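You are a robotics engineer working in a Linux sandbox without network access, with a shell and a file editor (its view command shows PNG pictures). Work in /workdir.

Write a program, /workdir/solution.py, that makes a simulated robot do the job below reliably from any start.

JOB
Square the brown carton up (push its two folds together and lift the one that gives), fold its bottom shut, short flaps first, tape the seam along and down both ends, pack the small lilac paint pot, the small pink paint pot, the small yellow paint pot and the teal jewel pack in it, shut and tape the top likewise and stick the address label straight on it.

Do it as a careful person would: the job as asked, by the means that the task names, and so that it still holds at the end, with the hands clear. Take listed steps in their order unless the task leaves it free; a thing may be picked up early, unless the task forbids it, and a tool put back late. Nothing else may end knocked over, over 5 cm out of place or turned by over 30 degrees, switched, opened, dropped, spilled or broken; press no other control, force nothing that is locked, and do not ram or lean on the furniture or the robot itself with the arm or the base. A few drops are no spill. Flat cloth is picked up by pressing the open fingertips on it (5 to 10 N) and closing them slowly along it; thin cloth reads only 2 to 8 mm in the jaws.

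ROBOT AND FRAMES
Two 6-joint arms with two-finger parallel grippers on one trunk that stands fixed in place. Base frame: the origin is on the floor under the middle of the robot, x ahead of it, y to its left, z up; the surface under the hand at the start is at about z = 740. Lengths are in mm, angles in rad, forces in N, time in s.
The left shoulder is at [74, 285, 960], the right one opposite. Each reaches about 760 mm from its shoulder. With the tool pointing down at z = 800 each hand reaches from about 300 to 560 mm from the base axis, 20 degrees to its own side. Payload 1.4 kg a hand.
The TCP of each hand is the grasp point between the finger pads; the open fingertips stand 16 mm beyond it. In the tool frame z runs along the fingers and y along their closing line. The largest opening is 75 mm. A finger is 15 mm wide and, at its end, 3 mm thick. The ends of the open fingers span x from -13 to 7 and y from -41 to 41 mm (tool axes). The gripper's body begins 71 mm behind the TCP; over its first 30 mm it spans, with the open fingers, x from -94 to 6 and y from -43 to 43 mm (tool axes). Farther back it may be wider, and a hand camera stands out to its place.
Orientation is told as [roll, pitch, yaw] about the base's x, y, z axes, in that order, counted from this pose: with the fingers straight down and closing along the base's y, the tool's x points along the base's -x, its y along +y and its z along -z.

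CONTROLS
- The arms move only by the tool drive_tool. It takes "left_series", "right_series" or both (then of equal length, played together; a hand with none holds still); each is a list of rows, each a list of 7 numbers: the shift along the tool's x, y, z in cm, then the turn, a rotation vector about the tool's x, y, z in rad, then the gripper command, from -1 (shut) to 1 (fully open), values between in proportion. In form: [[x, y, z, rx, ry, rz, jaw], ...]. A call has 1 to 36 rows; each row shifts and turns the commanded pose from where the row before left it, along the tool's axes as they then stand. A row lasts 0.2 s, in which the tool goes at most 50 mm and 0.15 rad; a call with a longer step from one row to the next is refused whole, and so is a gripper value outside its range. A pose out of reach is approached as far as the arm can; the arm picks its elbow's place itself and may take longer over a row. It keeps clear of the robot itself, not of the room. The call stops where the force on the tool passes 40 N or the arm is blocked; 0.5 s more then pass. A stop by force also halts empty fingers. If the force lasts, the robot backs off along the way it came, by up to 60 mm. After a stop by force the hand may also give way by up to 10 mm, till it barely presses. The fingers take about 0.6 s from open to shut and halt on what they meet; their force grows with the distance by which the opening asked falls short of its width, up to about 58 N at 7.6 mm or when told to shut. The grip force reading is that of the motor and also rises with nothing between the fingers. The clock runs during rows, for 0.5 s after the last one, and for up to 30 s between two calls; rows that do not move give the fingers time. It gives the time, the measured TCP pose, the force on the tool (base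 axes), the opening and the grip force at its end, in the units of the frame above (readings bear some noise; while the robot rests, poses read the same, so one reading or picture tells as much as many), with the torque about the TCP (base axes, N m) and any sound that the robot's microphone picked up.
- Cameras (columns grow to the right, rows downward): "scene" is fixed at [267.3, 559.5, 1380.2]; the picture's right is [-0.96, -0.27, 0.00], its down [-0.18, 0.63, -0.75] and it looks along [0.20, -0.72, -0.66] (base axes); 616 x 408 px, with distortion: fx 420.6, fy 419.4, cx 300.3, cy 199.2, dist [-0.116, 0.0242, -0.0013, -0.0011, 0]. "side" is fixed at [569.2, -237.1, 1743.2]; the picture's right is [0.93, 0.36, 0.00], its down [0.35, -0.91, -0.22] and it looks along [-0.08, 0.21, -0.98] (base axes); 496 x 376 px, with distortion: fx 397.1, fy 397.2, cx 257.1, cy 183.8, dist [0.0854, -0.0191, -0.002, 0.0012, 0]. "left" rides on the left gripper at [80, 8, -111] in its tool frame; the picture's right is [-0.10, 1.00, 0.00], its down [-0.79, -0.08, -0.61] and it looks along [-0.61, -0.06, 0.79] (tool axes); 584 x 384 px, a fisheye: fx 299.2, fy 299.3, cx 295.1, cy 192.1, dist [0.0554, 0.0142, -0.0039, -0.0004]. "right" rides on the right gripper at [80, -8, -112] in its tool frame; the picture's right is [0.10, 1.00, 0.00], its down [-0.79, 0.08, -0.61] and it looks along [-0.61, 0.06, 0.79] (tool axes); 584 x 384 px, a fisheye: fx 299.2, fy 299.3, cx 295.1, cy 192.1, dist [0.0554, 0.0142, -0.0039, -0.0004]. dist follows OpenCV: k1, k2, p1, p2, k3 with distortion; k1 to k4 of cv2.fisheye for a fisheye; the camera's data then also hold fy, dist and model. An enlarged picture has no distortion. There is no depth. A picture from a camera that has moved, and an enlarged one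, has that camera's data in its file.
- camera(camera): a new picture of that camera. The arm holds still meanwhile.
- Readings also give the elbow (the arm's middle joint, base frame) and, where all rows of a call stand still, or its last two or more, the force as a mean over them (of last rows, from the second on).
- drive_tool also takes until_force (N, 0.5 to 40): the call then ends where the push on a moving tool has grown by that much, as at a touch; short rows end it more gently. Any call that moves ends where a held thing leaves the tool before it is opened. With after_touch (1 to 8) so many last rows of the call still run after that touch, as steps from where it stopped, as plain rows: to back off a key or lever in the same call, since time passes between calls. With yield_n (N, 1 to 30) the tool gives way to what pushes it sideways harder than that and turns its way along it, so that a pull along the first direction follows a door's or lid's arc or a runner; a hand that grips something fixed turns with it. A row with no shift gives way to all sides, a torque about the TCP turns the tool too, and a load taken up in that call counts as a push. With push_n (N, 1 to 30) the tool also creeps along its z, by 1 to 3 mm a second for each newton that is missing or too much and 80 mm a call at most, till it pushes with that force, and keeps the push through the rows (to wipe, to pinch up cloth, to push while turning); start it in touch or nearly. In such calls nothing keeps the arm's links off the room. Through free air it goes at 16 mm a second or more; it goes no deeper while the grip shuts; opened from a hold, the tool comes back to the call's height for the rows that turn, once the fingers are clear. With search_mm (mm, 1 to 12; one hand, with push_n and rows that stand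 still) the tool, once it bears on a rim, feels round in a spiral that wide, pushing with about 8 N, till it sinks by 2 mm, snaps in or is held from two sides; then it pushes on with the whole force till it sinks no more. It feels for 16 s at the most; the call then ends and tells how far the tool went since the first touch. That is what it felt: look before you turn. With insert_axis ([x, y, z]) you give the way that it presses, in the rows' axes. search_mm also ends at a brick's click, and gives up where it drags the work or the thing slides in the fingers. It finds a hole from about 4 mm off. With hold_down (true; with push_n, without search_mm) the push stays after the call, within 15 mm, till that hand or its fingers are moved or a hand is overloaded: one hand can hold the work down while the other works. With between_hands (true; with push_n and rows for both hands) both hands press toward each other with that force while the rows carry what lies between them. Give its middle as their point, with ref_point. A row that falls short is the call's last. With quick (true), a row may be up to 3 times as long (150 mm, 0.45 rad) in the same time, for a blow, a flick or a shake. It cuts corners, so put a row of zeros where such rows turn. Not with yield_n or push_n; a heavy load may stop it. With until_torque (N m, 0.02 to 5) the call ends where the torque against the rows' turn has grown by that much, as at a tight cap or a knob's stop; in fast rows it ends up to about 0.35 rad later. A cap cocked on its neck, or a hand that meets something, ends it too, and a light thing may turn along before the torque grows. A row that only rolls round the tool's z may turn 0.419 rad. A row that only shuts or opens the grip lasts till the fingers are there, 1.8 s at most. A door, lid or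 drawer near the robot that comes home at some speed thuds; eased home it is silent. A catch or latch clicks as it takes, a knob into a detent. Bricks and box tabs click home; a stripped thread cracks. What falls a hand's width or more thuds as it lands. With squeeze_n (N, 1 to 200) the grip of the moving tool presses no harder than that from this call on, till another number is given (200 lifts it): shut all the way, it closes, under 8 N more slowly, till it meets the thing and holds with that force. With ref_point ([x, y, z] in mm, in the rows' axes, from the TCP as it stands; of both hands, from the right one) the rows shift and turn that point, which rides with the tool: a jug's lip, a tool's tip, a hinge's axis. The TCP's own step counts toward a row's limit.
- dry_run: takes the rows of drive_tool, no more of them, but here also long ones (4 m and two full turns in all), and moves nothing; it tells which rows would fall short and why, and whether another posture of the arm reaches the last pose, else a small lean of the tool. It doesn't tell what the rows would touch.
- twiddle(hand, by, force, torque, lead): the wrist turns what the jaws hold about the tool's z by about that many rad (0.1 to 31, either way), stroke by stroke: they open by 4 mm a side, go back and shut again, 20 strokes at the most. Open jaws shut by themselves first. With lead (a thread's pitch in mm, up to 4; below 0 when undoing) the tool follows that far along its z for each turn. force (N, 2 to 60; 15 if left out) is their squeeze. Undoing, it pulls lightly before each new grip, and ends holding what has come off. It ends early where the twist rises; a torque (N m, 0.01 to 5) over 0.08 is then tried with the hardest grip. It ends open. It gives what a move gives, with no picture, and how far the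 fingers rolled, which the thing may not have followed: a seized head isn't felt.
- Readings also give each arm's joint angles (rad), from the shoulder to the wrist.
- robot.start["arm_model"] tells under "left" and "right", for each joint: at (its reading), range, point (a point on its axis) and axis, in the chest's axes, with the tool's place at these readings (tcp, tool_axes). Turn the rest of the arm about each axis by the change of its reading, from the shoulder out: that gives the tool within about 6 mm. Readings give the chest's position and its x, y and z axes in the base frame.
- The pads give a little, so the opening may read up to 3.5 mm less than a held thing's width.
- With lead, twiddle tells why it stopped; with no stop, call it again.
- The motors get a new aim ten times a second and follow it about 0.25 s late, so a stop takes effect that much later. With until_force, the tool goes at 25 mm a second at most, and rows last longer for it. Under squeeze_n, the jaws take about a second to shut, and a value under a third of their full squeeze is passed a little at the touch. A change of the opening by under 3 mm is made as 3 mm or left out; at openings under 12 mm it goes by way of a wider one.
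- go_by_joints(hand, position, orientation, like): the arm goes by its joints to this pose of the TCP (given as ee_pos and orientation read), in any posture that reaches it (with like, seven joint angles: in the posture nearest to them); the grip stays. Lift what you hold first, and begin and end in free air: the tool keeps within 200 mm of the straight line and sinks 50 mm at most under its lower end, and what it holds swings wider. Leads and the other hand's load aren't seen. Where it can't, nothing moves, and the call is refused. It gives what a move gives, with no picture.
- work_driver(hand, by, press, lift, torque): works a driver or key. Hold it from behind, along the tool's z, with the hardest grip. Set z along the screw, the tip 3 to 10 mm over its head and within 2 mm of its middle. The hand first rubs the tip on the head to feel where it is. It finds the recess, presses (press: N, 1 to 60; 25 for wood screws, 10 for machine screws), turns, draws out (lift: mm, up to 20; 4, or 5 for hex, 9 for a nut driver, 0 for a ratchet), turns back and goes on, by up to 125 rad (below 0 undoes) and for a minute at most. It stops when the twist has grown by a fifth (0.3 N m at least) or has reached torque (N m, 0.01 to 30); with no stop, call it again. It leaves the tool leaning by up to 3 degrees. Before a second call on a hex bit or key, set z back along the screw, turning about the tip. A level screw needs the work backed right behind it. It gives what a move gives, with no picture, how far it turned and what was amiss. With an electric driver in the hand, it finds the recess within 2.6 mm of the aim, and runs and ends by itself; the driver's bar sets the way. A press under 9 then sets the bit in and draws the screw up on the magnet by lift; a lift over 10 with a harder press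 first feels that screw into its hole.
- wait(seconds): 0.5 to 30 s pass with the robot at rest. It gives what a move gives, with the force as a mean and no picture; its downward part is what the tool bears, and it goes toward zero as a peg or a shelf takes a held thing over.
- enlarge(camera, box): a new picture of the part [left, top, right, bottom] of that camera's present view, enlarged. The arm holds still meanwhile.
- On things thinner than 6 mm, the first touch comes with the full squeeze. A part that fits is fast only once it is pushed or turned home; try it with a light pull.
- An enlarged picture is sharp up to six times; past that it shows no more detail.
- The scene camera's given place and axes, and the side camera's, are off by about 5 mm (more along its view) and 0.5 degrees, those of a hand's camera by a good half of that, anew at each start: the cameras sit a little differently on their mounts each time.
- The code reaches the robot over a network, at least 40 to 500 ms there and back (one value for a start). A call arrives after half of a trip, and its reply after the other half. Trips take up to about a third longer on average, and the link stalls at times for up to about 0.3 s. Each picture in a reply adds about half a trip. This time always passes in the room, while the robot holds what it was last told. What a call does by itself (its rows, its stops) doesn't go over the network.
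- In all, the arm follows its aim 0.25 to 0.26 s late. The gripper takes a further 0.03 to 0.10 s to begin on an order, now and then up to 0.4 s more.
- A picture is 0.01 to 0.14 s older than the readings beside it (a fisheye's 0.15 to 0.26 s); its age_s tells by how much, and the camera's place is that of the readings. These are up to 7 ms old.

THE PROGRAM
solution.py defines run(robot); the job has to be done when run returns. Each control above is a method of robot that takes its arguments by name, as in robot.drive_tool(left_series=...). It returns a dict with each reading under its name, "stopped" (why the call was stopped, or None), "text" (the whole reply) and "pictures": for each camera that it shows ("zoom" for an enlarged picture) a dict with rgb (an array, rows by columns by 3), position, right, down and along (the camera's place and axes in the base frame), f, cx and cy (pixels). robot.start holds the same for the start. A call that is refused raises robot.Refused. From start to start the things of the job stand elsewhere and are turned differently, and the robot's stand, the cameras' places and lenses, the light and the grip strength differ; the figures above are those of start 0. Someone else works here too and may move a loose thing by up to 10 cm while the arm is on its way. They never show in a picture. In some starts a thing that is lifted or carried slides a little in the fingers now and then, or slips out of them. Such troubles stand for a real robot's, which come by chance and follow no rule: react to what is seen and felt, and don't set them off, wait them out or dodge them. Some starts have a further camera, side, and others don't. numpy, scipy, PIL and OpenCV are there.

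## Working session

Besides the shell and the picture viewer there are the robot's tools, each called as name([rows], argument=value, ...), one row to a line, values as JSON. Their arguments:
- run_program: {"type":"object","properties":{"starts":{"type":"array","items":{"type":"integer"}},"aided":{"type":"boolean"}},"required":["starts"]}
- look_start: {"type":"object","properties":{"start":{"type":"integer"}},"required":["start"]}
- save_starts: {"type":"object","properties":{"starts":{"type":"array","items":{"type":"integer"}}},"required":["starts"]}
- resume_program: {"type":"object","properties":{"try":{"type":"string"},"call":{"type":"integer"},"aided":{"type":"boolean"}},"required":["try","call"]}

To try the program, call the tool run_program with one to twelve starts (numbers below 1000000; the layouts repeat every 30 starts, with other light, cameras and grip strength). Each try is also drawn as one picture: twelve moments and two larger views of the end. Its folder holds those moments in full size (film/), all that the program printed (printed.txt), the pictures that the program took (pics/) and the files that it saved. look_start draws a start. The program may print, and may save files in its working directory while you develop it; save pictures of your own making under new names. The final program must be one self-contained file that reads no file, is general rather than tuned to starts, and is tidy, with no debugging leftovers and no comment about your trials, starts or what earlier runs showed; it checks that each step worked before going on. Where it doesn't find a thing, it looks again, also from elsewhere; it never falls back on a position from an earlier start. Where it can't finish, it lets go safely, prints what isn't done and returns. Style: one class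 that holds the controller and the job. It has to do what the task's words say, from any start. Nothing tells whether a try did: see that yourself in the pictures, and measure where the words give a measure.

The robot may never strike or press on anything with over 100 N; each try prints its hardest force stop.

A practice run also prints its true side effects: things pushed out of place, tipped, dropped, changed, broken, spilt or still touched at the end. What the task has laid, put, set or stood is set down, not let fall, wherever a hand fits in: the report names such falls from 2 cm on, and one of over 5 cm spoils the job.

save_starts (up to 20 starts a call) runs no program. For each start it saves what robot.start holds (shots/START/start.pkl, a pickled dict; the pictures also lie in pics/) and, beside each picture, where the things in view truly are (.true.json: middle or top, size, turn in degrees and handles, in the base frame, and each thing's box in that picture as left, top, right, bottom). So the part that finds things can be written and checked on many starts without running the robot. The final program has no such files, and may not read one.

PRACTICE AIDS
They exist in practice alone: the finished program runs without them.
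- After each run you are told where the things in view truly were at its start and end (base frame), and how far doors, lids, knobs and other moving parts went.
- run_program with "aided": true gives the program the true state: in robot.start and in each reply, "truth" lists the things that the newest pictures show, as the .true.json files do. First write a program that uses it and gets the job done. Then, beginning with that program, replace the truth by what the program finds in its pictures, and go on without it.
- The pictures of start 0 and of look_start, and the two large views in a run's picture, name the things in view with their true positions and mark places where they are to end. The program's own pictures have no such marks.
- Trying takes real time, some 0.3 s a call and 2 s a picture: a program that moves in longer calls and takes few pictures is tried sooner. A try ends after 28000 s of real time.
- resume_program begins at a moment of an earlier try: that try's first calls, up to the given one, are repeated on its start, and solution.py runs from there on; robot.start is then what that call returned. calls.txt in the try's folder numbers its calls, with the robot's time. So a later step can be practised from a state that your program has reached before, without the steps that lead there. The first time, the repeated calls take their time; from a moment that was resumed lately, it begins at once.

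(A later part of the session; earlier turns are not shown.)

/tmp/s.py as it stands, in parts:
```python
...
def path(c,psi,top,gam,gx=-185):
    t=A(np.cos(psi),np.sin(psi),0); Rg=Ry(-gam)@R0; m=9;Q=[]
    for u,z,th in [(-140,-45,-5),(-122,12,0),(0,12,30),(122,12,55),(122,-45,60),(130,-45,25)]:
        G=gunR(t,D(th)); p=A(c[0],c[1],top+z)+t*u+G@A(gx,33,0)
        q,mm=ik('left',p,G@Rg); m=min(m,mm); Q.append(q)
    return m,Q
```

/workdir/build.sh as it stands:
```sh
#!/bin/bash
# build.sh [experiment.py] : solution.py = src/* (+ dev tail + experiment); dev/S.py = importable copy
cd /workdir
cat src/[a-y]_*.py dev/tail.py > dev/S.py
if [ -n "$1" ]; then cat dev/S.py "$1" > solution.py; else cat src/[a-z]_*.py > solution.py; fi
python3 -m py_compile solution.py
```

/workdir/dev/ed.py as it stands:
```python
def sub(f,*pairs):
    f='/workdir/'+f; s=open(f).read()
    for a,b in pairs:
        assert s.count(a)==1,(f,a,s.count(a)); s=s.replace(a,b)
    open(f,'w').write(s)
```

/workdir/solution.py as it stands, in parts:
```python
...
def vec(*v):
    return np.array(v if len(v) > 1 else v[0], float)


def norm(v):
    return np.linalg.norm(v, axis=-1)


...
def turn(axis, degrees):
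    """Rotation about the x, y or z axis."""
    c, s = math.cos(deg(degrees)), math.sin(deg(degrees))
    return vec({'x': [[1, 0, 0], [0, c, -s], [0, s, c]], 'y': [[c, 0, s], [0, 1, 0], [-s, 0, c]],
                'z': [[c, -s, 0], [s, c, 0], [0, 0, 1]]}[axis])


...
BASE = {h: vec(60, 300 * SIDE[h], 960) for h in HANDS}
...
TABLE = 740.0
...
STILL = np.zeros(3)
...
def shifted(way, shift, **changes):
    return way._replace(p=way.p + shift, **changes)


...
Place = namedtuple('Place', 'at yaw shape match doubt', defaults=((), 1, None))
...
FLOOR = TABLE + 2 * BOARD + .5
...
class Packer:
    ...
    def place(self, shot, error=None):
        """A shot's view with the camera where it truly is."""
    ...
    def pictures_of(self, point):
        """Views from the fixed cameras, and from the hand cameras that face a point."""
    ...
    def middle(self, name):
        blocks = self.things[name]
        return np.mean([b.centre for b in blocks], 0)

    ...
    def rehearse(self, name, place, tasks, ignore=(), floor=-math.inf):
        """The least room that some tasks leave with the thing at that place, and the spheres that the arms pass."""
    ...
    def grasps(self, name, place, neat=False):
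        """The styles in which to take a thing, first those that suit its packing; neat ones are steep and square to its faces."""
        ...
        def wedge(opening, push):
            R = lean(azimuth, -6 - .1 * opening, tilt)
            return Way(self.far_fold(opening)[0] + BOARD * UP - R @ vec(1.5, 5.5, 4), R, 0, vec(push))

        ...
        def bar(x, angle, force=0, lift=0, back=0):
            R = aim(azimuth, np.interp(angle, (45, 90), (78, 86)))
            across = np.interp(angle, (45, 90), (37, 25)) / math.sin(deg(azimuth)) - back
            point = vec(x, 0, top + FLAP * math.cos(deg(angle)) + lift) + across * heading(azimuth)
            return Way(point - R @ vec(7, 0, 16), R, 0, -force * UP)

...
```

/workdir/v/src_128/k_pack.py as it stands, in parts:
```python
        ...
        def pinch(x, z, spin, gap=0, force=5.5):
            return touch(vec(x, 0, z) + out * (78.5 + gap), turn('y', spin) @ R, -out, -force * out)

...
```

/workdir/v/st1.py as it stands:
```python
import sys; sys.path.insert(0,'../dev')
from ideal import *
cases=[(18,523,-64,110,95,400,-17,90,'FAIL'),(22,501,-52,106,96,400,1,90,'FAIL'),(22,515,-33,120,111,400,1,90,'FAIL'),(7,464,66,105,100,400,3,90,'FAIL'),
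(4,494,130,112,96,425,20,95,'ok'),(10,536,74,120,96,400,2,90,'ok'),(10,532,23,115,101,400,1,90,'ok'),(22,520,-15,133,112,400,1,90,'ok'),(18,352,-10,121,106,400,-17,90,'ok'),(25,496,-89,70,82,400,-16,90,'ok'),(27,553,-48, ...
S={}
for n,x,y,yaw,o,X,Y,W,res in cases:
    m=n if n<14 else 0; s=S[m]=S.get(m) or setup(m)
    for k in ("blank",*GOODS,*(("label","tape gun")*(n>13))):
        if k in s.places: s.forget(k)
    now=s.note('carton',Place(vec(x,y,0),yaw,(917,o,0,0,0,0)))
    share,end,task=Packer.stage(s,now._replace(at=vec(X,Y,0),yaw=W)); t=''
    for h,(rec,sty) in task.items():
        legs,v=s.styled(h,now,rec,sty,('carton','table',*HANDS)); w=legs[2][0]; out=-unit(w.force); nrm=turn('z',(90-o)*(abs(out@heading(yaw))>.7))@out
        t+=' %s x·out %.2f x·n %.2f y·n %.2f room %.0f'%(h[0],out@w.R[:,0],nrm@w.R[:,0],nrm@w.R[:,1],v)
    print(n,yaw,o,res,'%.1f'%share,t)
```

```bash
cd /workdir; cp v/final_121.py solution.py; cat runs/130_start168/log.txt | head -60 | cut -c1-170
```

```text
resumed /workdir/runs/128_start168/log.txt 172
#172 t319 > close bottom
#172 t319 >> fold_shorts
#172 t319 >>> choose_station carton (400 -16 90°) 70
    station (400 -16 90°) 
#172 t319 >>> bring (400 -16 90°)
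#178   saw carton (521 -43 91°) [917.  82.  -3.  -0.   3.  -1.] m0.82 err [-4.5 12.1] 0.6°
#178 T:  bw=81 lw=98 rw=98 ([526.0, -55.0, 911.0], -90.0) 90
#179   leg 1 l err [-4.  1. -0.] F [1. 0. 2.] w0 r err [-3. -1.  4.] F [-0. -1.  2.] w0 
#180 T:  bw=81 lw=98 rw=98 ([526.0, -55.0, 911.0], -90.0) 90
#182   leg 2 l err [4. 0. 2.] F [-6.  6.  1.] w0 r err [ 1. -1. -3.] F [ 3. -6.  2.] w0 
#183 T:  bw=82 lw=97 rw=97 ([529.0, -53.0, 911.0], -91.0) 90
#184   leg 3 l err [4. 1. 3.] F [ 5.  5. -2.] w0 r err [-0. -1. -3.] F [ 4. -6. -1.] w0 
#185 T:  bw=85 lw=94 rw=94 ([405.0, -22.0, 911.0], -92.0) 90
#186   leg 4 l err [-1. -2. -1.] F [ 2. -1. -2.] w0 r err [ 2. -1. -1.] F [-1.  1. -2.] w0 
#187 T:  bw=85 lw=94 rw=94 ([405.0, -22.0, 911.0], -91.0) 90
#191   saw carton (405 -17 89°) [917.  84.   1.  -2.  -0.  -1.] m0.70 err [0.5 5.1] -0.4°
#191 T:  bw=85 lw=94 rw=94 ([405.0, -22.0, 911.0], -91.0) 90
#191 t339 >>> choose_station carton (400 -16 90°) 100
    station (405 -17 89°) stay
#197   saw carton (405 -15 89°) [917.  85.   0.  -3.   3.  -2.] m0.81 err [-0.1  6.5] -0.2°
#197 T:  bw=85 lw=94 rw=94 ([405.0, -22.0, 911.0], -91.0) 90
#198   leg 1 l err [-4.  1. -0.] F [1. 0. 2.] w0 r err [-3. -1. -3.] F [ 0. -0.  2.] w0 
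#199 T:  bw=85 lw=94 rw=94 ([405.0, -22.0, 911.0], -91.0) 90
#201   leg 2 l err [ 3. -2.  1.] F [-3.  5.  1.] w0 r err [4. 4. 2.] F [-3. -4.  2.] w0 
#202 T:  lb=26 rb=46 ([409.0, -27.0, 911.0], -91.0) 90
#203   leg 3 l err [-2.  7. -1.] F [-4. -0.  1.] w0 r err [ -4. -15.  -3.] F [-4. -1. -0.] w0 
#204 T:  lb=166 rb=156 ([411.0, -25.0, 911.0], -91.0) 90
#205   leg 4 l err [ 1. -4. -1.] F [-0. -1. -3.] w0 r err [3. 4. 1.] F [-1.  2. -3.] w0 
#206 T:  lb=94 rb=87 ([411.0, -25.0, 911.0], -91.0) 90
#210   saw carton (411 -25 90°) [917.  91.  -0.  90.  -0.  90.] m0.82 err [0.3 0.4] 0.6°
#210 T:  lb=94 rb=87 ft=1 ([411.0, -25.0, 911.0], -91.0) 90
== saved fold_shorts at call 210 t 363.7
```

```bash
cd /workdir; ./build.sh; cp solution.py v/final_131.py; cp v/final_121.py solution.py; cd v; export OMP_NUM_THREADS=1; (python3 st1.py > s0.txt 2>&1 & python3 ../dev/ideal.py 0 4 7 10 > mock131.txt 2>&1; wait); cat s0.txt | cut -c1-160; tail -12 mock131.txt | cut -c1-200; python3 -m pyflakes final_131.py 2>&1 | head; awk '{ if (length($0) > 140) c++ } END { print c+0, NR }' final_131.py
```

```text
18 110 95 FAIL 1.0  l x·out -0.14 x·n -0.22 y·n 0.76 room 58 r x·out -0.30 x·n -0.22 y·n -0.76 room 23
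22 106 96 FAIL 1.0  l x·out -0.07 x·n -0.12 y·n 0.66 room 21 r x·out -0.25 x·n -0.17 y·n -0.71 room 54
22 120 111 FAIL 1.0  l x·out -0.03 x·n -0.35 y·n 0.77 room 58 r x·out -0.41 x·n -0.15 y·n -0.62 room 35
7 105 100 FAIL 1.0  l x·out -0.07 x·n -0.23 y·n 0.76 room 55 r x·out -0.45 x·n -0.30 y·n -0.77 room 58
4 112 96 ok 1.0  l x·out -0.09 x·n -0.19 y·n 0.76 room 62 r x·out -0.35 x·n -0.26 y·n -0.76 room 55
10 120 96 ok 1.0  l x·out -0.07 x·n -0.14 y·n 0.83 room 32 r x·out -0.42 x·n -0.34 y·n -0.76 room 23
10 115 101 ok 1.0  l x·out -0.05 x·n -0.17 y·n 0.85 room 30 r x·out -0.44 x·n -0.29 y·n -0.75 room 45
22 133 112 ok 0.7  l x·out 0.00 x·n -0.34 y·n 0.77 room 54 r x·out -0.29 x·n -0.13 y·n -0.67 room 34
18 121 106 ok 1.0  l x·out -0.07 x·n -0.34 y·n 0.75 room 17 r x·out -0.44 x·n -0.22 y·n -0.73 room 46
25 70 82 ok 1.0  l x·out -0.29 x·n -0.16 y·n 0.75 room 58 r x·out -0.13 x·n -0.25 y·n -0.76 room 55
27 77 81 ok 1.0  l x·out -0.31 x·n -0.17 y·n 0.76 room 52 r x·out -0.15 x·n -0.29 y·n -0.77 room 55
12 102 81 ok 1.0  l x·out -0.35 x·n -0.21 y·n 0.76 room 53 r x·out -0.11 x·n -0.21 y·n -0.87 room 45
18 103 89 ok 1.0  l x·out -0.10 x·n -0.09 y·n 0.80 room 35 r x·out -0.11 x·n -0.12 y·n -0.82 room 33
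== 0: sim 1173 cpu 31: erect(375 30 87°)14 cpu12; reloc lilac(460 -258>460 -380); reloc yellow(529 -183>440 -300); longs(400 20 28°)14; 0.8; h_gun(408 464 70°)14; pack(380 -40 35°)14; pack(380 -40 52°
== 4: sim 1225 cpu 50: erect(400 120 110°)10 via(403 165 155°) cpu29; reloc pink(517 -125>540 -200); erect(400 95 110°)14; horts(425 45 90°)14; longs(425 45 28°)14; 0.8; h_gun(360 528 85°)14; pack(405
== 7: sim 1148 cpu 27: erect(375 56 103°)11; horts(400 4 90°)14; longs(400 4 22°)14; 0.7; h_gun(408 414 78°)14; pack(380 -56 35°)14; pack(380 -56 52°)14; 0.4; 0.9; horts(500 54 85°)10;  !fold_shorts[3
== 10: sim 1166 cpu 34: erect(450 30 111°)7 cpu13; erect(450 30 111°)7 stay; horts(400 2 90°)14; longs(425 27 28°)14; 0.8; h_gun(433 414 70°)14; pack(405 -58 35°)14; pack(405 -58 52°)14; 0.4; 0.9; rel
python3.13: No module named pyflakes
6 2721
```

```bash
cd /workdir/v; diff <(sed 's/cpu *[0-9]*//g' mock122.txt | grep '^==' | tr ';' '\n') <(sed 's/cpu *[0-9]*//g' mock131.txt | tr ';' '\n') | cut -c1-160 | head -30; awk 'length($0) > 140 {print FILENAME": "NR": "length($0)}' final_131.py; grep -n "open(\|pickle\|import " final_131.py | head -20; grep -n -i "run \|start [0-9]\|layout\|trial\|debug" final_131.py | head
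```

```text
1c1
< == 0: sim 1170 : erect(375 30 87°)14 
---
> == 0: sim 1173 : erect(375 30 87°)14 
14,61c14
< == 1: sim 1159 : erect(400 -19 87°)13 
<  reloc pink(356 -227>300 -440)
<  horts(400 3 90°)14
<  longs(400 3 22°)14
<  0.9
<  h_gun(383 415 70°)14
<  pack(380 -57 35°)14
<  pack(380 -57 52°)14
<  0.4
<  0.9
<  horts(500 3 85°)14
<   !fold_shorts[4] l:cmdarm-1 r:cmdarm-1
<  longs(400 3 22°)14
<  0.8
< == 2: sim 1280 : erect(350 -68 79°)5 
<  reloc pink(312 -391>320 -460)
<  reloc yellow(332 -301>500 -320)
<  reloc jewel(218 -329>240 -400)
<  reloc yellow(500 -320>560 -320)
<  erect(350 -68 79°)5 stay
<  horts(400 -17 90°)14
<  longs(375 -17 22°)14
<  0.7
<  h_gun(333 365 86°)14 
<  pack(380 -77 35°)14
final_131.py: 1777: 146
final_131.py: 1796: 143
final_131.py: 2268: 141
final_131.py: 2444: 141
final_131.py: 2531: 152
final_131.py: 2557: 141
7:import contextlib
8:import itertools
9:import math
10:from collections import namedtuple
12:import cv2
13:import numpy as np
14:from scipy import ndimage, optimize, sparse, spatial
15:from scipy.spatial.transform import Rotation
986:                raise HeldUp(f'the {hand} hand has run into something')
2367:        """One run of the gun, so far to the left of where the seam is seen."""
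2393:        """Run the gun over the seam until a strip lies on it from end to end; more gently if the carton slides."""
```

```bash
cd /workdir; cmp solution.py v/final_121.py && echo "solution = final_121"; ls -la v/final_*.py; ls runs | tail -3; cat src/[a-z]_*.py | cmp - v/final_131.py && echo "final_131 = src"; for n in 1777 1796 2268 2444 2531 2557; do sed -n "${n}p" v/final_131.py; done; grep -o '!\S*' v/mock131.txt | sort | uniq -c; grep -c "Not done\|Trouble" v/mock131.txt
```

```text
solution = final_121
-rw-r--r-- 1 agent agent 139094 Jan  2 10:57 v/final_114.py
-rw-r--r-- 1 agent agent 140737 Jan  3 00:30 v/final_121.py
-rw-r--r-- 1 agent agent 146124 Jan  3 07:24 v/final_131.py
128_start187
129_start168
130_start168
final_131 = src
                [wedge(48, (2, 0, -1)), wedge(36, STILL), shifted(wedge(30, STILL), vec(-20, 0, 15)), shifted(wedge(30, STILL), vec(-30, 0, 60))])
                [cradle(a, (0, 0, -2)) for a in (122, 108, 95)] + [shifted(square, vec(x, 0, z)) for x, z in ((-10, 6), (-45, 12), (-75, 50))])
        return ([bar(48, 45, lift=55)], [bar(48, 45, lift=18)], [bar(48, a, np.interp(a, (45, 90), (3, BAR))) for a in (45, 58, 68, 78, 90)],
                [pinch(*point) for point in (*arc, (125, 880, 10), (125, 838, 10))], [pinch(125, 838, 10, 0, 0), pinch(125, 845, 10, 40, 0)])
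                place, views = Place(carton.at + turn('z', carton.yaw) @ vec(*slot, FLOOR - TABLE), carton.yaw), self.pictures_of(self.middle('carton'))
            return min(self.rehearse(name, self.places[name], [task], floor=0)[0], 10) - norm(self.places[name].at - BASE[self.porter]) / 100
      1 !draw_longs[4]
      1 !fold_shorts[3]
0
```

```bash
cd /workdir; python3 - <<'E'
import sys, ast; sys.path.insert(0,'dev')
from ed import sub
import glob
def where(text):
    return next(f for f in sorted(glob.glob('src/*.py')) if text in open(f).read())
for old, new in [
 ("shifted(wedge(30, STILL), vec(-20, 0, 15)), shifted(wedge(30, STILL), vec(-30, 0, 60))])",
  "shifted(wedge(30, STILL), vec(-20, 0, 15)),\n                 shifted(wedge(30, STILL), vec(-30, 0, 60))])"),
 ("for a in (122, 108, 95)] + [shifted(square,", "for a in (122, 108, 95)]\n                + [shifted(square,"),
 ("[bar(48, 45, lift=18)], [bar(48, a,", "[bar(48, 45, lift=18)],\n                [bar(48, a,"),
 ("(125, 838, 10))], [pinch(125, 838, 10, 0, 0),", "(125, 838, 10))],\n                [pinch(125, 838, 10, 0, 0),"),
 ("                place, views = Place(carton.at + turn('z', carton.yaw) @ vec(*slot, FLOOR - TABLE), carton.yaw), self.pictures_of(self.middle('carton'))",
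  "                place = Place(carton.at + turn('z', carton.yaw) @ vec(*slot, FLOOR - TABLE), carton.yaw)\n                views = self.pictures_of(self.middle('carton'))"),
 ("            return min(self.rehearse(name, self.places[name], [task], floor=0)[0], 10) - norm(self.places[name].at - BASE[self.porter]) / 100",
  "            place = self.places[name]\n            return min(self.rehearse(name, place, [task], floor=0)[0], 10) - norm(place.at - BASE[self.porter]) / 100"),
]:
    sub(where(old), (old, new))
E
./build.sh; diff v/final_131.py solution.py; grep -n "place = self.places\[name\]$" -B6 -A6 src/k_pack.py | sed -n 1,30p
```

```text
1777c1777,1778
<                 [wedge(48, (2, 0, -1)), wedge(36, STILL), shifted(wedge(30, STILL), vec(-20, 0, 15)), shifted(wedge(30, STILL), vec(-30, 0, 60))])
---
>                 [wedge(48, (2, 0, -1)), wedge(36, STILL), shifted(wedge(30, STILL), vec(-20, 0, 15)),
>                  shifted(wedge(30, STILL), vec(-30, 0, 60))])
1796c1797,1798
<                 [cradle(a, (0, 0, -2)) for a in (122, 108, 95)] + [shifted(square, vec(x, 0, z)) for x, z in ((-10, 6), (-45, 12), (-75, 50))])
---
>                 [cradle(a, (0, 0, -2)) for a in (122, 108, 95)]
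>                 + [shifted(square, vec(x, 0, z)) for x, z in ((-10, 6), (-45, 12), (-75, 50))])
2268c2270,2271
<         return ([bar(48, 45, lift=55)], [bar(48, 45, lift=18)], [bar(48, a, np.interp(a, (45, 90), (3, BAR))) for a in (45, 58, 68, 78, 90)],
---
>         return ([bar(48, 45, lift=55)], [bar(48, 45, lift=18)],
>                 [bar(48, a, np.interp(a, (45, 90), (3, BAR))) for a in (45, 58, 68, 78, 90)],
2444c2447,2448
<                 [pinch(*point) for point in (*arc, (125, 880, 10), (125, 838, 10))], [pinch(125, 838, 10, 0, 0), pinch(125, 845, 10, 40, 0)])
---
>                 [pinch(*point) for point in (*arc, (125, 880, 10), (125, 838, 10))],
>                 [pinch(125, 838, 10, 0, 0), pinch(125, 845, 10, 40, 0)])
2531c2535,2536
<                 place, views = Place(carton.at + turn('z', carton.yaw) @ vec(*slot, FLOOR - TABLE), carton.yaw), self.pictures_of(self.middle('carton'))
---
>                 place = Place(carton.at + turn('z', carton.yaw) @ vec(*slot, FLOOR - TABLE), carton.yaw)
>                 views = self.pictures_of(self.middle('carton'))
2557c2562,2563
<             return min(self.rehearse(name, self.places[name], [task], floor=0)[0], 10) - norm(self.places[name].at - BASE[self.porter]) / 100
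---
>             place = self.places[name]
>             return min(self.rehearse(name, place, [task], floor=0)[0], 10) - norm(place.at - BASE[self.porter]) / 100
127-        return True
128-
129-    def pack(self):
130-        """The hand reaches only the carton's far half, so the carton is turned round between two pairs of goods."""
131-        def handiness(name):
132-            task = {self.porter: (self.grasping, self.grasps(name, self.places[name])[:12])}
133:            place = self.places[name]
134-            return min(self.rehearse(name, place, [task], floor=0)[0], 10) - norm(place.at - BASE[self.porter]) / 100
135-
136-        hold = hold_of(GOODS[0], Place(STILL, 0), self.grasping(self.porter, GOODS[0], 0, 16)[2][0])
137-        spot = PACKING[self.porter]
138-        for swing, side in ((-4, 1), (-4, -1), (13, 1), (13, -1))[len(self.packed):]:
139-            yaw = round(bearing(spot - BASE[self.porter][:2])) + swing
```

```bash
cd /workdir; python3 - <<'E'
import sys; sys.path.insert(0,'dev')
from ed import sub
sub('src/k_pack.py',("""            task = {self.porter: (self.grasping, self.grasps(name, self.places[name])[:12])}
            place = self.places[name]
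""","""            place = self.places[name]
            task = {self.porter: (self.grasping, self.grasps(name, place)[:12])}
"""))
E
./build.sh; cp solution.py v/final_131.py; rm -rf v/src_131; cp -r src v/src_131; cd v; OMP_NUM_THREADS=1 python3 ../dev/ideal.py 0 | cut -c1-330; cd ..; cmp solution.py v/final_131.py && echo ready
```

```text
== 0: sim 1173 cpu 31: erect(375 30 87°)14 cpu11; reloc lilac(460 -258>460 -380); reloc yellow(529 -183>440 -300); longs(400 20 28°)14; 0.8; h_gun(408 464 70°)14; pack(380 -40 35°)14; pack(380 -40 52°)14; 0.4; 0.9; horts(500 20 85°)14; longs(400 20 28°)14; 0.8
ready
```

run_program(starts=[188,189,190,191,192,193,194,195,196,197,198,199], aided=false)

```text
start 188: the program ran to its end; ended at 1560 s after 868 calls; force stops 0; side effects: none; picture: runs/131_start188/film.png
truly, at the start (base frame, mm): brown carton middle [425.0, 34.0, 742.0], turned -79.0 degrees; small lilac paint pot middle [389.0, -259.0, 759.0], turned 164.0 degrees; brown carton inside top [382.0, 25.0, 818.0], turned -79.0 degrees; small pink paint pot middle [260.0, -297.0, 759.0], turned 79.0 degrees; small yellow paint pot middle [266.0, -145.0, 759.0], turned -57.0 degrees; teal jewel pack middle [436.0, -356.0, 753.0], turned 71.0 degrees; address label middle [537.0, -324.0, 815.0], turned -97.0 degrees; brown carton left bottom flap middle [335.0, 52.0, 748.0], turned to 0.0 degrees (shut 90.0, open 0.0); brown carton front bottom flap middle [338.0, 16.0, 742.0], turned to 0.0 degrees (shut 90.0, open 0.0); brown carton left wall middle [419.0, 68.0, 748.0], turned to 2.0 degrees (shut 90.0, open 0.0); brown carton back bottom flap middle [367.0, -131.0, 751.0], turned to 0.0 degrees (shut 90.0, open 0.0); brown carton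 back wall middle [455.0, -113.0, 751.0], turned to 178.0 degrees (shut 90.0, open 0.0); brown carton left top flap middle [502.0, 85.0, 748.0], turned to 0.0 degrees (shut 90.0, open 0.0); brown carton front top flap middle [513.0, 51.0, 742.0], turned to 0.0 degrees (shut 90.0, open 0.0); brown carton back top flap middle [542.0, -96.0, 751.0], turned to 0.0 degrees (shut 90.0, open 0.0); label feeder middle [563.0, -327.0, 777.0], turned -97.0 degrees
truly, at the end (base frame, mm): brown carton middle [424.0, -58.0, 792.0], turned -158.0 degrees; address label middle [406.0, -12.0, 845.0], turned -68.0 degrees; red tape gun middle [428.0, 311.0, 769.0], turned 7.0 degrees; brown carton back wall middle [363.0, 83.0, 792.0], turned to 91.4 degrees (shut 90.0, open 0.0); brown carton back top flap middle [377.0, 47.0, 843.0], turned to 90.3 degrees (shut 90.0, open 0.0); brown carton right top flap middle [325.0, -15.0, 837.0], turned to 92.9 degrees (shut 90.0, open 0.0); brown carton right wall middle [289.0, -30.0, 792.0], turned to 88.6 degrees (shut 90.0, open 0.0); label feeder middle [563.0, -327.0, 777.0], turned -97.0 degrees; brown carton front top flap middle [409.0, -23.0, 843.0], turned to 90.3 degrees (shut 90.0, open 0.0)
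truly, parts that move: brown carton left bottom flap turns from 90 (shut) to 0 (open) degrees: 0 at the start, 0 to 162.5 on the way, 89.7 at the end; brown carton front bottom flap turns from 90 (shut) to 0 (open) degrees: 0 at the start, -1 to 90.5 on the way, 90 at the end; brown carton left wall turns from 90 (shut) to 0 (open) degrees: 2 at the start, 2 to 135 on the way, 88.6 at the end; brown carton back bottom flap turns from 90 (shut) to 0 (open) degrees: 0 at the start, -0.1 to 90.4 on the way, 90 at the end; brown carton back wall turns from 90 (shut) to 0 (open) degrees: 178 at the start, 45 to 178 on the way, 91.4 at the end; brown carton left top flap turns from 90 (shut) to 0 (open) degrees: 0 at the start, -1.1 to 149.1 on the way, 90 at the end; brown carton front top flap turns from 90 (shut) to 0 (open) degrees: 0 at the start, 0 to 90.4 on the way, 90.3 at the end; brown carton back top flap turns from 90 (shut) to 0 (open) degrees: 0 at the start, -2.4 to 90.5 on the way, 90.3 at the end
The parcel is packed, taped and labelled.

start 189: the program ran to its end; ended at 1436 s after 818 calls; force stops 0; side effects: none; picture: runs/131_start189/film.png
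truly, at the start (base frame, mm): brown carton middle [451.0, -1.0, 742.0], turned -104.0 degrees; small lilac paint pot middle [574.0, -399.0, 759.0], turned -88.0 degrees; brown carton inside top [408.0, 10.0, 818.0], turned -104.0 degrees; small pink paint pot middle [415.0, -318.0, 759.0], turned 46.0 degrees; small yellow paint pot middle [251.0, -391.0, 759.0], turned -180.0 degrees; teal jewel pack middle [292.0, -300.0, 753.0], turned 9.0 degrees; address label middle [572.0, -283.0, 815.0], turned -95.0 degrees; brown carton front bottom flap middle [365.0, 21.0, 742.0], turned to 0.0 degrees (shut 90.0, open 0.0); brown carton left bottom flap middle [378.0, 54.0, 748.0], turned to 0.0 degrees (shut 90.0, open 0.0); brown carton back bottom flap middle [328.0, -124.0, 751.0], turned to 0.0 degrees (shut 90.0, open 0.0); brown carton right wall middle [405.0, -181.0, 744.0], turned to 2.0 degrees (shut 90.0, open 0.0); brown carton right bottom flap middle [323.0, -159.0, 744.0], turned to -0.0 degrees (shut 90.0, open 0.0); brown carton right top flap middle [487.0, -202.0, 744.0], turned to -0.0 degrees (shut 90.0, open 0.0); brown carton back wall middle [414.0, -146.0, 751.0], turned to 178.0 degrees (shut 90.0, open 0.0); brown carton left wall middle [460.0, 33.0, 748.0], turned to 2.0 degrees (shut 90.0, open 0.0); brown carton back top flap middle [500.0, -169.0, 751.0], turned to 0.0 degrees (shut 90.0, open 0.0)
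truly, at the end (base frame, mm): brown carton middle [436.0, -77.0, 792.0], turned -157.0 degrees; address label middle [419.0, -33.0, 845.0], turned -67.0 degrees; red tape gun middle [391.0, 266.0, 769.0], turned 10.0 degrees; brown carton right top flap middle [336.0, -36.0, 839.0], turned to 89.9 degrees (shut 90.0, open 0.0); brown carton right wall middle [302.0, -51.0, 792.0], turned to 88.8 degrees (shut 90.0, open 0.0); brown carton back wall middle [372.0, 63.0, 792.0], turned to 91.2 degrees (shut 90.0, open 0.0); brown carton front top flap middle [421.0, -42.0, 843.0], turned to 89.8 degrees (shut 90.0, open 0.0); brown carton back top flap middle [388.0, 28.0, 843.0], turned to 90.2 degrees (shut 90.0, open 0.0); folded teal t-shirt middle [563.0, 495.0, 771.0], turned -89.0 degrees
truly, parts that move: brown carton front bottom flap turns from 90 (shut) to 0 (open) degrees: 0 at the start, -1.5 to 90.5 on the way, 90 at the end; brown carton left bottom flap turns from 90 (shut) to 0 (open) degrees: 0 at the start, 0 to 164.4 on the way, 89.7 at the end; brown carton back bottom flap turns from 90 (shut) to 0 (open) degrees: 0 at the start, -1.5 to 90.4 on the way, 90 at the end; brown carton right wall turns from 90 (shut) to 0 (open) degrees: 2 at the start, 2 to 135 on the way, 88.8 at the end; brown carton right bottom flap turns from 90 (shut) to 0 (open) degrees: -0 at the start, -0 to 166.4 on the way, 89.7 at the end; brown carton right top flap turns from 90 (shut) to 0 (open) degrees: -0 at the start, -0.3 to 149 on the way, 89.9 at the end; brown carton back wall turns from 90 (shut) to 0 (open) degrees: 178 at the start, 45 to 178 on the way, 91.2 at the end; brown carton left wall turns from 90 (shut) to 0 (open) degrees: 2 at the start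, 2 to 135 on the way, 88.8 at the end
The parcel is packed, taped and labelled.

start 190: the program ran to its end; ended at 1444 s after 886 calls; force stops 1, the hardest at 40 N; side effects: none; picture: runs/131_start190/film.png
truly, at the start (base frame, mm): brown carton middle [524.0, 26.0, 742.0], turned -82.0 degrees; small lilac paint pot middle [468.0, -292.0, 759.0], turned 54.0 degrees; brown carton inside top [480.0, 20.0, 818.0], turned -82.0 degrees; small pink paint pot middle [399.0, -383.0, 759.0], turned -94.0 degrees; small yellow paint pot middle [388.0, -279.0, 759.0], turned -143.0 degrees; teal jewel pack middle [579.0, -412.0, 753.0], turned -94.0 degrees; address label middle [664.0, -290.0, 815.0], turned -89.0 degrees; brown carton left bottom flap middle [435.0, 50.0, 748.0], turned to 0.0 degrees (shut 90.0, open 0.0); brown carton front bottom flap middle [436.0, 14.0, 742.0], turned to 0.0 degrees (shut 90.0, open 0.0); brown carton back bottom flap middle [456.0, -134.0, 751.0], turned to 0.0 degrees (shut 90.0, open 0.0); brown carton left wall middle [519.0, 61.0, 748.0], turned to 2.0 degrees (shut 90.0, open 0.0); brown carton back wall middle [544.0, -122.0, 751.0], turned to 178.0 degrees (shut 90.0, open 0.0); brown carton left top flap middle [603.0, 73.0, 748.0], turned to 0.0 degrees (shut 90.0, open 0.0); brown carton front top flap middle [612.0, 38.0, 742.0], turned to 0.0 degrees (shut 90.0, open 0.0); brown carton back top flap middle [632.0, -110.0, 751.0], turned to 0.0 degrees (shut 90.0, open 0.0)
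truly, at the end (base frame, mm): brown carton middle [465.0, -49.0, 792.0], turned -152.0 degrees; address label middle [447.0, -6.0, 845.0], turned -62.0 degrees; brown carton back wall middle [391.0, 85.0, 792.0], turned to 91.2 degrees (shut 90.0, open 0.0); brown carton back top flap middle [409.0, 51.0, 843.0], turned to 90.3 degrees (shut 90.0, open 0.0); brown carton right wall middle [329.0, -34.0, 792.0], turned to 88.8 degrees (shut 90.0, open 0.0); brown carton right top flap middle [363.0, -16.0, 838.0], turned to 91.2 degrees (shut 90.0, open 0.0); red tape gun middle [535.0, 264.0, 769.0], turned 9.0 degrees
truly, parts that move: brown carton left bottom flap turns from 90 (shut) to 0 (open) degrees: 0 at the start, 0 to 167.9 on the way, 89.8 at the end; brown carton front bottom flap turns from 90 (shut) to 0 (open) degrees: 0 at the start, 0 to 90.5 on the way, 90 at the end; brown carton back bottom flap turns from 90 (shut) to 0 (open) degrees: 0 at the start, 0 to 90.4 on the way, 90 at the end; brown carton left wall turns from 90 (shut) to 0 (open) degrees: 2 at the start, 2 to 135 on the way, 88.8 at the end; brown carton back wall turns from 90 (shut) to 0 (open) degrees: 178 at the start, 45 to 178 on the way, 91.2 at the end; brown carton left top flap turns from 90 (shut) to 0 (open) degrees: 0 at the start, -0.9 to 149 on the way, 90 at the end; brown carton front top flap turns from 90 (shut) to 0 (open) degrees: 0 at the start, -3.6 to 90.4 on the way, 90.3 at the end; brown carton back top flap turns from 90 (shut) to 0 (open) degrees: 0 at the start, -0.2 to 90.4 on the way, 90.3 at the end
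The parcel is packed, taped and labelled.

start 191: the program ran to its end; ended at 1577 s after 823 calls; force stops 0; side effects: none; picture: runs/131_start191/film.png
truly, at the start (base frame, mm): brown carton middle [382.0, 15.0, 742.0], turned -53.0 degrees; small lilac paint pot middle [276.0, -183.0, 759.0], turned -1.0 degrees; brown carton inside top [346.0, -12.0, 818.0], turned -53.0 degrees; small pink paint pot middle [287.0, -400.0, 759.0], turned -91.0 degrees; small yellow paint pot middle [436.0, -459.0, 759.0], turned -169.0 degrees; teal jewel pack middle [400.0, -367.0, 753.0], turned -2.0 degrees; address label middle [539.0, -335.0, 815.0], turned -99.0 degrees; brown carton left bottom flap middle [293.0, -8.0, 748.0], turned to 0.0 degrees (shut 90.0, open 0.0); brown carton front bottom flap middle [311.0, -39.0, 742.0], turned to 0.0 degrees (shut 90.0, open 0.0); brown carton left wall middle [361.0, 43.0, 748.0], turned to 2.0 degrees (shut 90.0, open 0.0); brown carton back bottom flap middle [401.0, -158.0, 751.0], turned to 0.0 degrees (shut 90.0, open 0.0); brown carton left top flap middle [429.0, 94.0, 748.0], turned to 0.0 degrees (shut 90.0, open 0.0); brown carton front top flap middle [453.0, 68.0, 742.0], turned to 0.0 degrees (shut 90.0, open 0.0); brown carton back wall middle [472.0, -105.0, 751.0], turned to 178.0 degrees (shut 90.0, open 0.0); brown carton right bottom flap middle [425.0, -184.0, 744.0], turned to -0.0 degrees (shut 90.0, open 0.0); brown carton back top flap middle [543.0, -52.0, 751.0], turned to 0.0 degrees (shut 90.0, open 0.0)
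truly, at the end (base frame, mm): brown carton middle [423.0, -87.0, 792.0], turned -148.0 degrees; address label middle [400.0, -47.0, 846.0], turned -58.0 degrees; red tape gun middle [435.0, 278.0, 769.0], turned 8.0 degrees; brown carton right wall middle [286.0, -83.0, 792.0], turned to 88.7 degrees (shut 90.0, open 0.0); brown carton right top flap middle [318.0, -62.0, 838.0], turned to 91.8 degrees (shut 90.0, open 0.0); brown carton front top flap middle [403.0, -55.0, 843.0], turned to 90.2 degrees (shut 90.0, open 0.0); brown carton back wall middle [338.0, 41.0, 792.0], turned to 91.3 degrees (shut 90.0, open 0.0); label feeder middle [565.0, -339.0, 777.0], turned -99.0 degrees; brown carton back top flap middle [359.0, 9.0, 843.0], turned to 90.3 degrees (shut 90.0, open 0.0); folded teal t-shirt middle [563.0, 495.0, 771.0], turned -89.0 degrees
truly, parts that move: brown carton left bottom flap turns from 90 (shut) to 0 (open) degrees: 0 at the start, 0 to 165.1 on the way, 89.7 at the end; brown carton front bottom flap turns from 90 (shut) to 0 (open) degrees: 0 at the start, -0.1 to 90.5 on the way, 90 at the end; brown carton left wall turns from 90 (shut) to 0 (open) degrees: 2 at the start, 2 to 135 on the way, 88.7 at the end; brown carton back bottom flap turns from 90 (shut) to 0 (open) degrees: 0 at the start, -0.3 to 90.4 on the way, 90 at the end; brown carton left top flap turns from 90 (shut) to 0 (open) degrees: 0 at the start, -0.9 to 149.1 on the way, 90 at the end; brown carton front top flap turns from 90 (shut) to 0 (open) degrees: 0 at the start, -3.4 to 90.3 on the way, 90.2 at the end; brown carton back wall turns from 90 (shut) to 0 (open) degrees: 178 at the start, 45 to 178 on the way, 91.3 at the end; brown carton right bottom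 flap turns from 90 (shut) to 0 (open) degrees: -0 at the start, -0 to 160.4 on the way, 89.7 at the end
The parcel is packed, taped and labelled.

start 192: the program ran to its end; ended at 1624 s after 1011 calls; force stops 0; side effects: none; picture: runs/131_start192/film.png
truly, at the start (base frame, mm): brown carton middle [421.0, 219.0, 742.0], turned -38.0 degrees; small lilac paint pot middle [605.0, -66.0, 759.0], turned -57.0 degrees; brown carton inside top [393.0, 184.0, 818.0], turned -38.0 degrees; small pink paint pot middle [467.0, -82.0, 759.0], turned 165.0 degrees; small yellow paint pot middle [756.0, -78.0, 759.0], turned 25.0 degrees; teal jewel pack middle [653.0, -182.0, 753.0], turned -66.0 degrees; address label middle [667.0, -14.0, 815.0], turned -47.0 degrees; brown carton left bottom flap middle [341.0, 173.0, 748.0], turned to 0.0 degrees (shut 90.0, open 0.0); brown carton left wall middle [393.0, 241.0, 748.0], turned to 2.0 degrees (shut 90.0, open 0.0); brown carton front bottom flap middle [366.0, 149.0, 742.0], turned to 0.0 degrees (shut 90.0, open 0.0); brown carton left top flap middle [445.0, 308.0, 748.0], turned to 0.0 degrees (shut 90.0, open 0.0); brown carton front top flap middle [475.0, 289.0, 742.0], turned to 0.0 degrees (shut 90.0, open 0.0); red tape gun middle [277.0, 383.0, 769.0], turned 54.0 degrees; brown carton back bottom flap middle [485.0, 57.0, 751.0], turned to 0.0 degrees (shut 90.0, open 0.0); brown carton back wall middle [539.0, 127.0, 751.0], turned to 178.0 degrees (shut 90.0, open 0.0); brown carton right bottom flap middle [515.0, 39.0, 744.0], turned to -0.0 degrees (shut 90.0, open 0.0)
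truly, at the end (base frame, mm): brown carton middle [433.0, -65.0, 792.0], turned -143.0 degrees; address label middle [410.0, -27.0, 845.0], turned -52.0 degrees; red tape gun middle [279.0, 383.0, 769.0], turned 52.0 degrees; folded teal t-shirt middle [189.0, 607.0, 771.0], turned -44.0 degrees; folded teal t-shirt middle [193.0, 617.0, 750.0], turned -46.0 degrees; brown carton right wall middle [296.0, -71.0, 792.0], turned to 88.8 degrees (shut 90.0, open 0.0); brown carton right top flap middle [327.0, -48.0, 837.0], turned to 93.1 degrees (shut 90.0, open 0.0); brown carton back wall middle [339.0, 56.0, 792.0], turned to 91.2 degrees (shut 90.0, open 0.0); brown carton back top flap middle [362.0, 26.0, 843.0], turned to 90.3 degrees (shut 90.0, open 0.0); brown carton front top flap middle [410.0, -34.0, 843.0], turned to 90.3 degrees (shut 90.0, open 0.0); brown carton left top flap middle [446.0, 39.0, 839.0], turned to 90.2 degrees (shut 90.0, open 0.0)
truly, parts that move: brown carton left bottom flap turns from 90 (shut) to 0 (open) degrees: 0 at the start, 0 to 161.4 on the way, 89.7 at the end; brown carton left wall turns from 90 (shut) to 0 (open) degrees: 2 at the start, 2 to 135 on the way, 88.8 at the end; brown carton front bottom flap turns from 90 (shut) to 0 (open) degrees: 0 at the start, -1.5 to 90.4 on the way, 90 at the end; brown carton left top flap turns from 90 (shut) to 0 (open) degrees: 0 at the start, -1.5 to 149.1 on the way, 90.2 at the end; brown carton front top flap turns from 90 (shut) to 0 (open) degrees: 0 at the start, -0.1 to 90.4 on the way, 90.3 at the end; brown carton back bottom flap turns from 90 (shut) to 0 (open) degrees: 0 at the start, -1.4 to 90.4 on the way, 90 at the end; brown carton back wall turns from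 90 (shut) to 0 (open) degrees: 178 at the start, 45 to 178 on the way, 91.2 at the end; brown carton right bottom flap turns from 90 (shut) to 0 (open) degrees: -0 at the start, -0 to 165.5 on the way, 89.7 at the end
The parcel is packed, taped and labelled.

start 193: the program ran to its end; ended at 1570 s after 913 calls; force stops 0; side effects: none; picture: runs/131_start193/film.png
truly, at the start (base frame, mm): small lilac paint pot middle [339.0, -236.0, 759.0], turned 139.0 degrees; brown carton inside top [454.0, 118.0, 818.0], turned -119.0 degrees; small pink paint pot middle [615.0, -149.0, 759.0], turned 144.0 degrees; small yellow paint pot middle [430.0, -349.0, 759.0], turned -16.0 degrees; teal jewel pack middle [346.0, -377.0, 753.0], turned -134.0 degrees; address label middle [599.0, -273.0, 815.0], turned -93.0 degrees; brown carton back bottom flap middle [342.0, 9.0, 751.0], turned to 0.0 degrees (shut 90.0, open 0.0); brown carton right bottom flap middle [328.0, -23.0, 744.0], turned to -0.0 degrees (shut 90.0, open 0.0); brown carton right wall middle [402.0, -65.0, 744.0], turned to 2.0 degrees (shut 90.0, open 0.0); brown carton front bottom flap middle [416.0, 140.0, 742.0], turned to 0.0 degrees (shut 90.0, open 0.0); brown carton back wall middle [420.0, -34.0, 751.0], turned to 178.0 degrees (shut 90.0, open 0.0); brown carton left bottom flap middle [437.0, 169.0, 748.0], turned to 0.0 degrees (shut 90.0, open 0.0); brown carton back top flap middle [497.0, -78.0, 751.0], turned to 0.0 degrees (shut 90.0, open 0.0); brown carton left wall middle [511.0, 127.0, 748.0], turned to 2.0 degrees (shut 90.0, open 0.0); label feeder middle [625.0, -275.0, 777.0], turned -93.0 degrees; brown carton front top flap middle [571.0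, 53.0, 742.0], turned to 0.0 degrees (shut 90.0, open 0.0)
truly, at the end (base frame, mm): brown carton middle [435.0, -65.0, 792.0], turned -161.0 degrees; address label middle [421.0, -18.0, 845.0], turned -71.0 degrees; red tape gun middle [483.0, 318.0, 769.0], turned 4.0 degrees; brown carton back wall middle [384.0, 80.0, 792.0], turned to 90.5 degrees (shut 90.0, open 0.0); brown carton right top flap middle [340.0, -16.0, 839.0], turned to 90.6 degrees (shut 90.0, open 0.0); brown carton back top flap middle [396.0, 44.0, 843.0], turned to 90.2 degrees (shut 90.0, open 0.0); brown carton right wall middle [304.0, -29.0, 792.0], turned to 89.5 degrees (shut 90.0, open 0.0); brown carton front top flap middle [422.0, -28.0, 843.0], turned to 90.3 degrees (shut 90.0, open 0.0)
truly, parts that move: brown carton back bottom flap turns from 90 (shut) to 0 (open) degrees: 0 at the start, 0 to 90.4 on the way, 90 at the end; brown carton right bottom flap turns from 90 (shut) to 0 (open) degrees: -0 at the start, -0 to 162.7 on the way, 89.7 at the end; brown carton right wall turns from 90 (shut) to 0 (open) degrees: 2 at the start, 2 to 135 on the way, 89.5 at the end; brown carton front bottom flap turns from 90 (shut) to 0 (open) degrees: 0 at the start, -0.2 to 90.4 on the way, 90 at the end; brown carton back wall turns from 90 (shut) to 0 (open) degrees: 178 at the start, 45 to 178 on the way, 90.5 at the end; brown carton left bottom flap turns from 90 (shut) to 0 (open) degrees: 0 at the start, 0 to 165.4 on the way, 89.7 at the end; brown carton back top flap turns from 90 (shut) to 0 (open) degrees: 0 at the start, -1.3 to 90.4 on the way, 90.2 at the end; brown carton left wall turns from 90 (shut) to 0 (open) degrees: 2 at the start, 2 to 135 on the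 way, 89.5 at the end
Trying to shut and tape the top: the long flaps do not fold
The parcel is packed, taped and labelled.

start 194: the program ran to its end; ended at 1587 s after 892 calls; force stops 0; side effects: none; picture: runs/131_start194/film.png
truly, at the start (base frame, mm): brown carton middle [416.0, 211.0, 742.0], turned -45.0 degrees; small lilac paint pot middle [641.0, 3.0, 759.0], turned -165.0 degrees; brown carton inside top [384.0, 179.0, 818.0], turned -45.0 degrees; small pink paint pot middle [621.0, -259.0, 759.0], turned -101.0 degrees; small yellow paint pot middle [716.0, -121.0, 759.0], turned -36.0 degrees; teal jewel pack middle [532.0, -160.0, 753.0], turned 174.0 degrees; address label middle [748.0, 13.0, 815.0], turned -45.0 degrees; brown carton left bottom flap middle [331.0, 175.0, 748.0], turned to 0.0 degrees (shut 90.0, open 0.0); brown carton front bottom flap middle [353.0, 148.0, 742.0], turned to 0.0 degrees (shut 90.0, open 0.0); brown carton left wall middle [391.0, 236.0, 748.0], turned to 2.0 degrees (shut 90.0, open 0.0); brown carton back bottom flap middle [459.0, 42.0, 751.0], turned to 0.0 degrees (shut 90.0, open 0.0); brown carton right bottom flap middle [487.0, 20.0, 744.0], turned to -0.0 degrees (shut 90.0, open 0.0); red tape gun middle [264.0, 354.0, 769.0], turned 55.0 degrees; brown carton back wall middle [522.0, 105.0, 751.0], turned to 178.0 degrees (shut 90.0, open 0.0); brown carton left top flap middle [451.0, 296.0, 748.0], turned to 0.0 degrees (shut 90.0, open 0.0); brown carton front top flap middle [479.0, 274.0, 742.0], turned to 0.0 degrees (shut 90.0, open 0.0)
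truly, at the end (base frame, mm): brown carton middle [449.0, -14.0, 792.0], turned -154.0 degrees; address label middle [428.0, 33.0, 845.0], turned -63.0 degrees; red tape gun middle [261.0, 358.0, 769.0], turned 54.0 degrees; folded teal t-shirt middle [189.0, 607.0, 771.0], turned -44.0 degrees; folded teal t-shirt middle [193.0, 617.0, 750.0], turned -46.0 degrees; brown carton back wall middle [379.0, 123.0, 792.0], turned to 91.1 degrees (shut 90.0, open 0.0); brown carton back top flap middle [396.0, 88.0, 843.0], turned to 90.3 degrees (shut 90.0, open 0.0); brown carton right top flap middle [348.0, 22.0, 839.0], turned to 90.0 degrees (shut 90.0, open 0.0); brown carton left top flap middle [481.0, 86.0, 839.0], turned to 90.3 degrees (shut 90.0, open 0.0)
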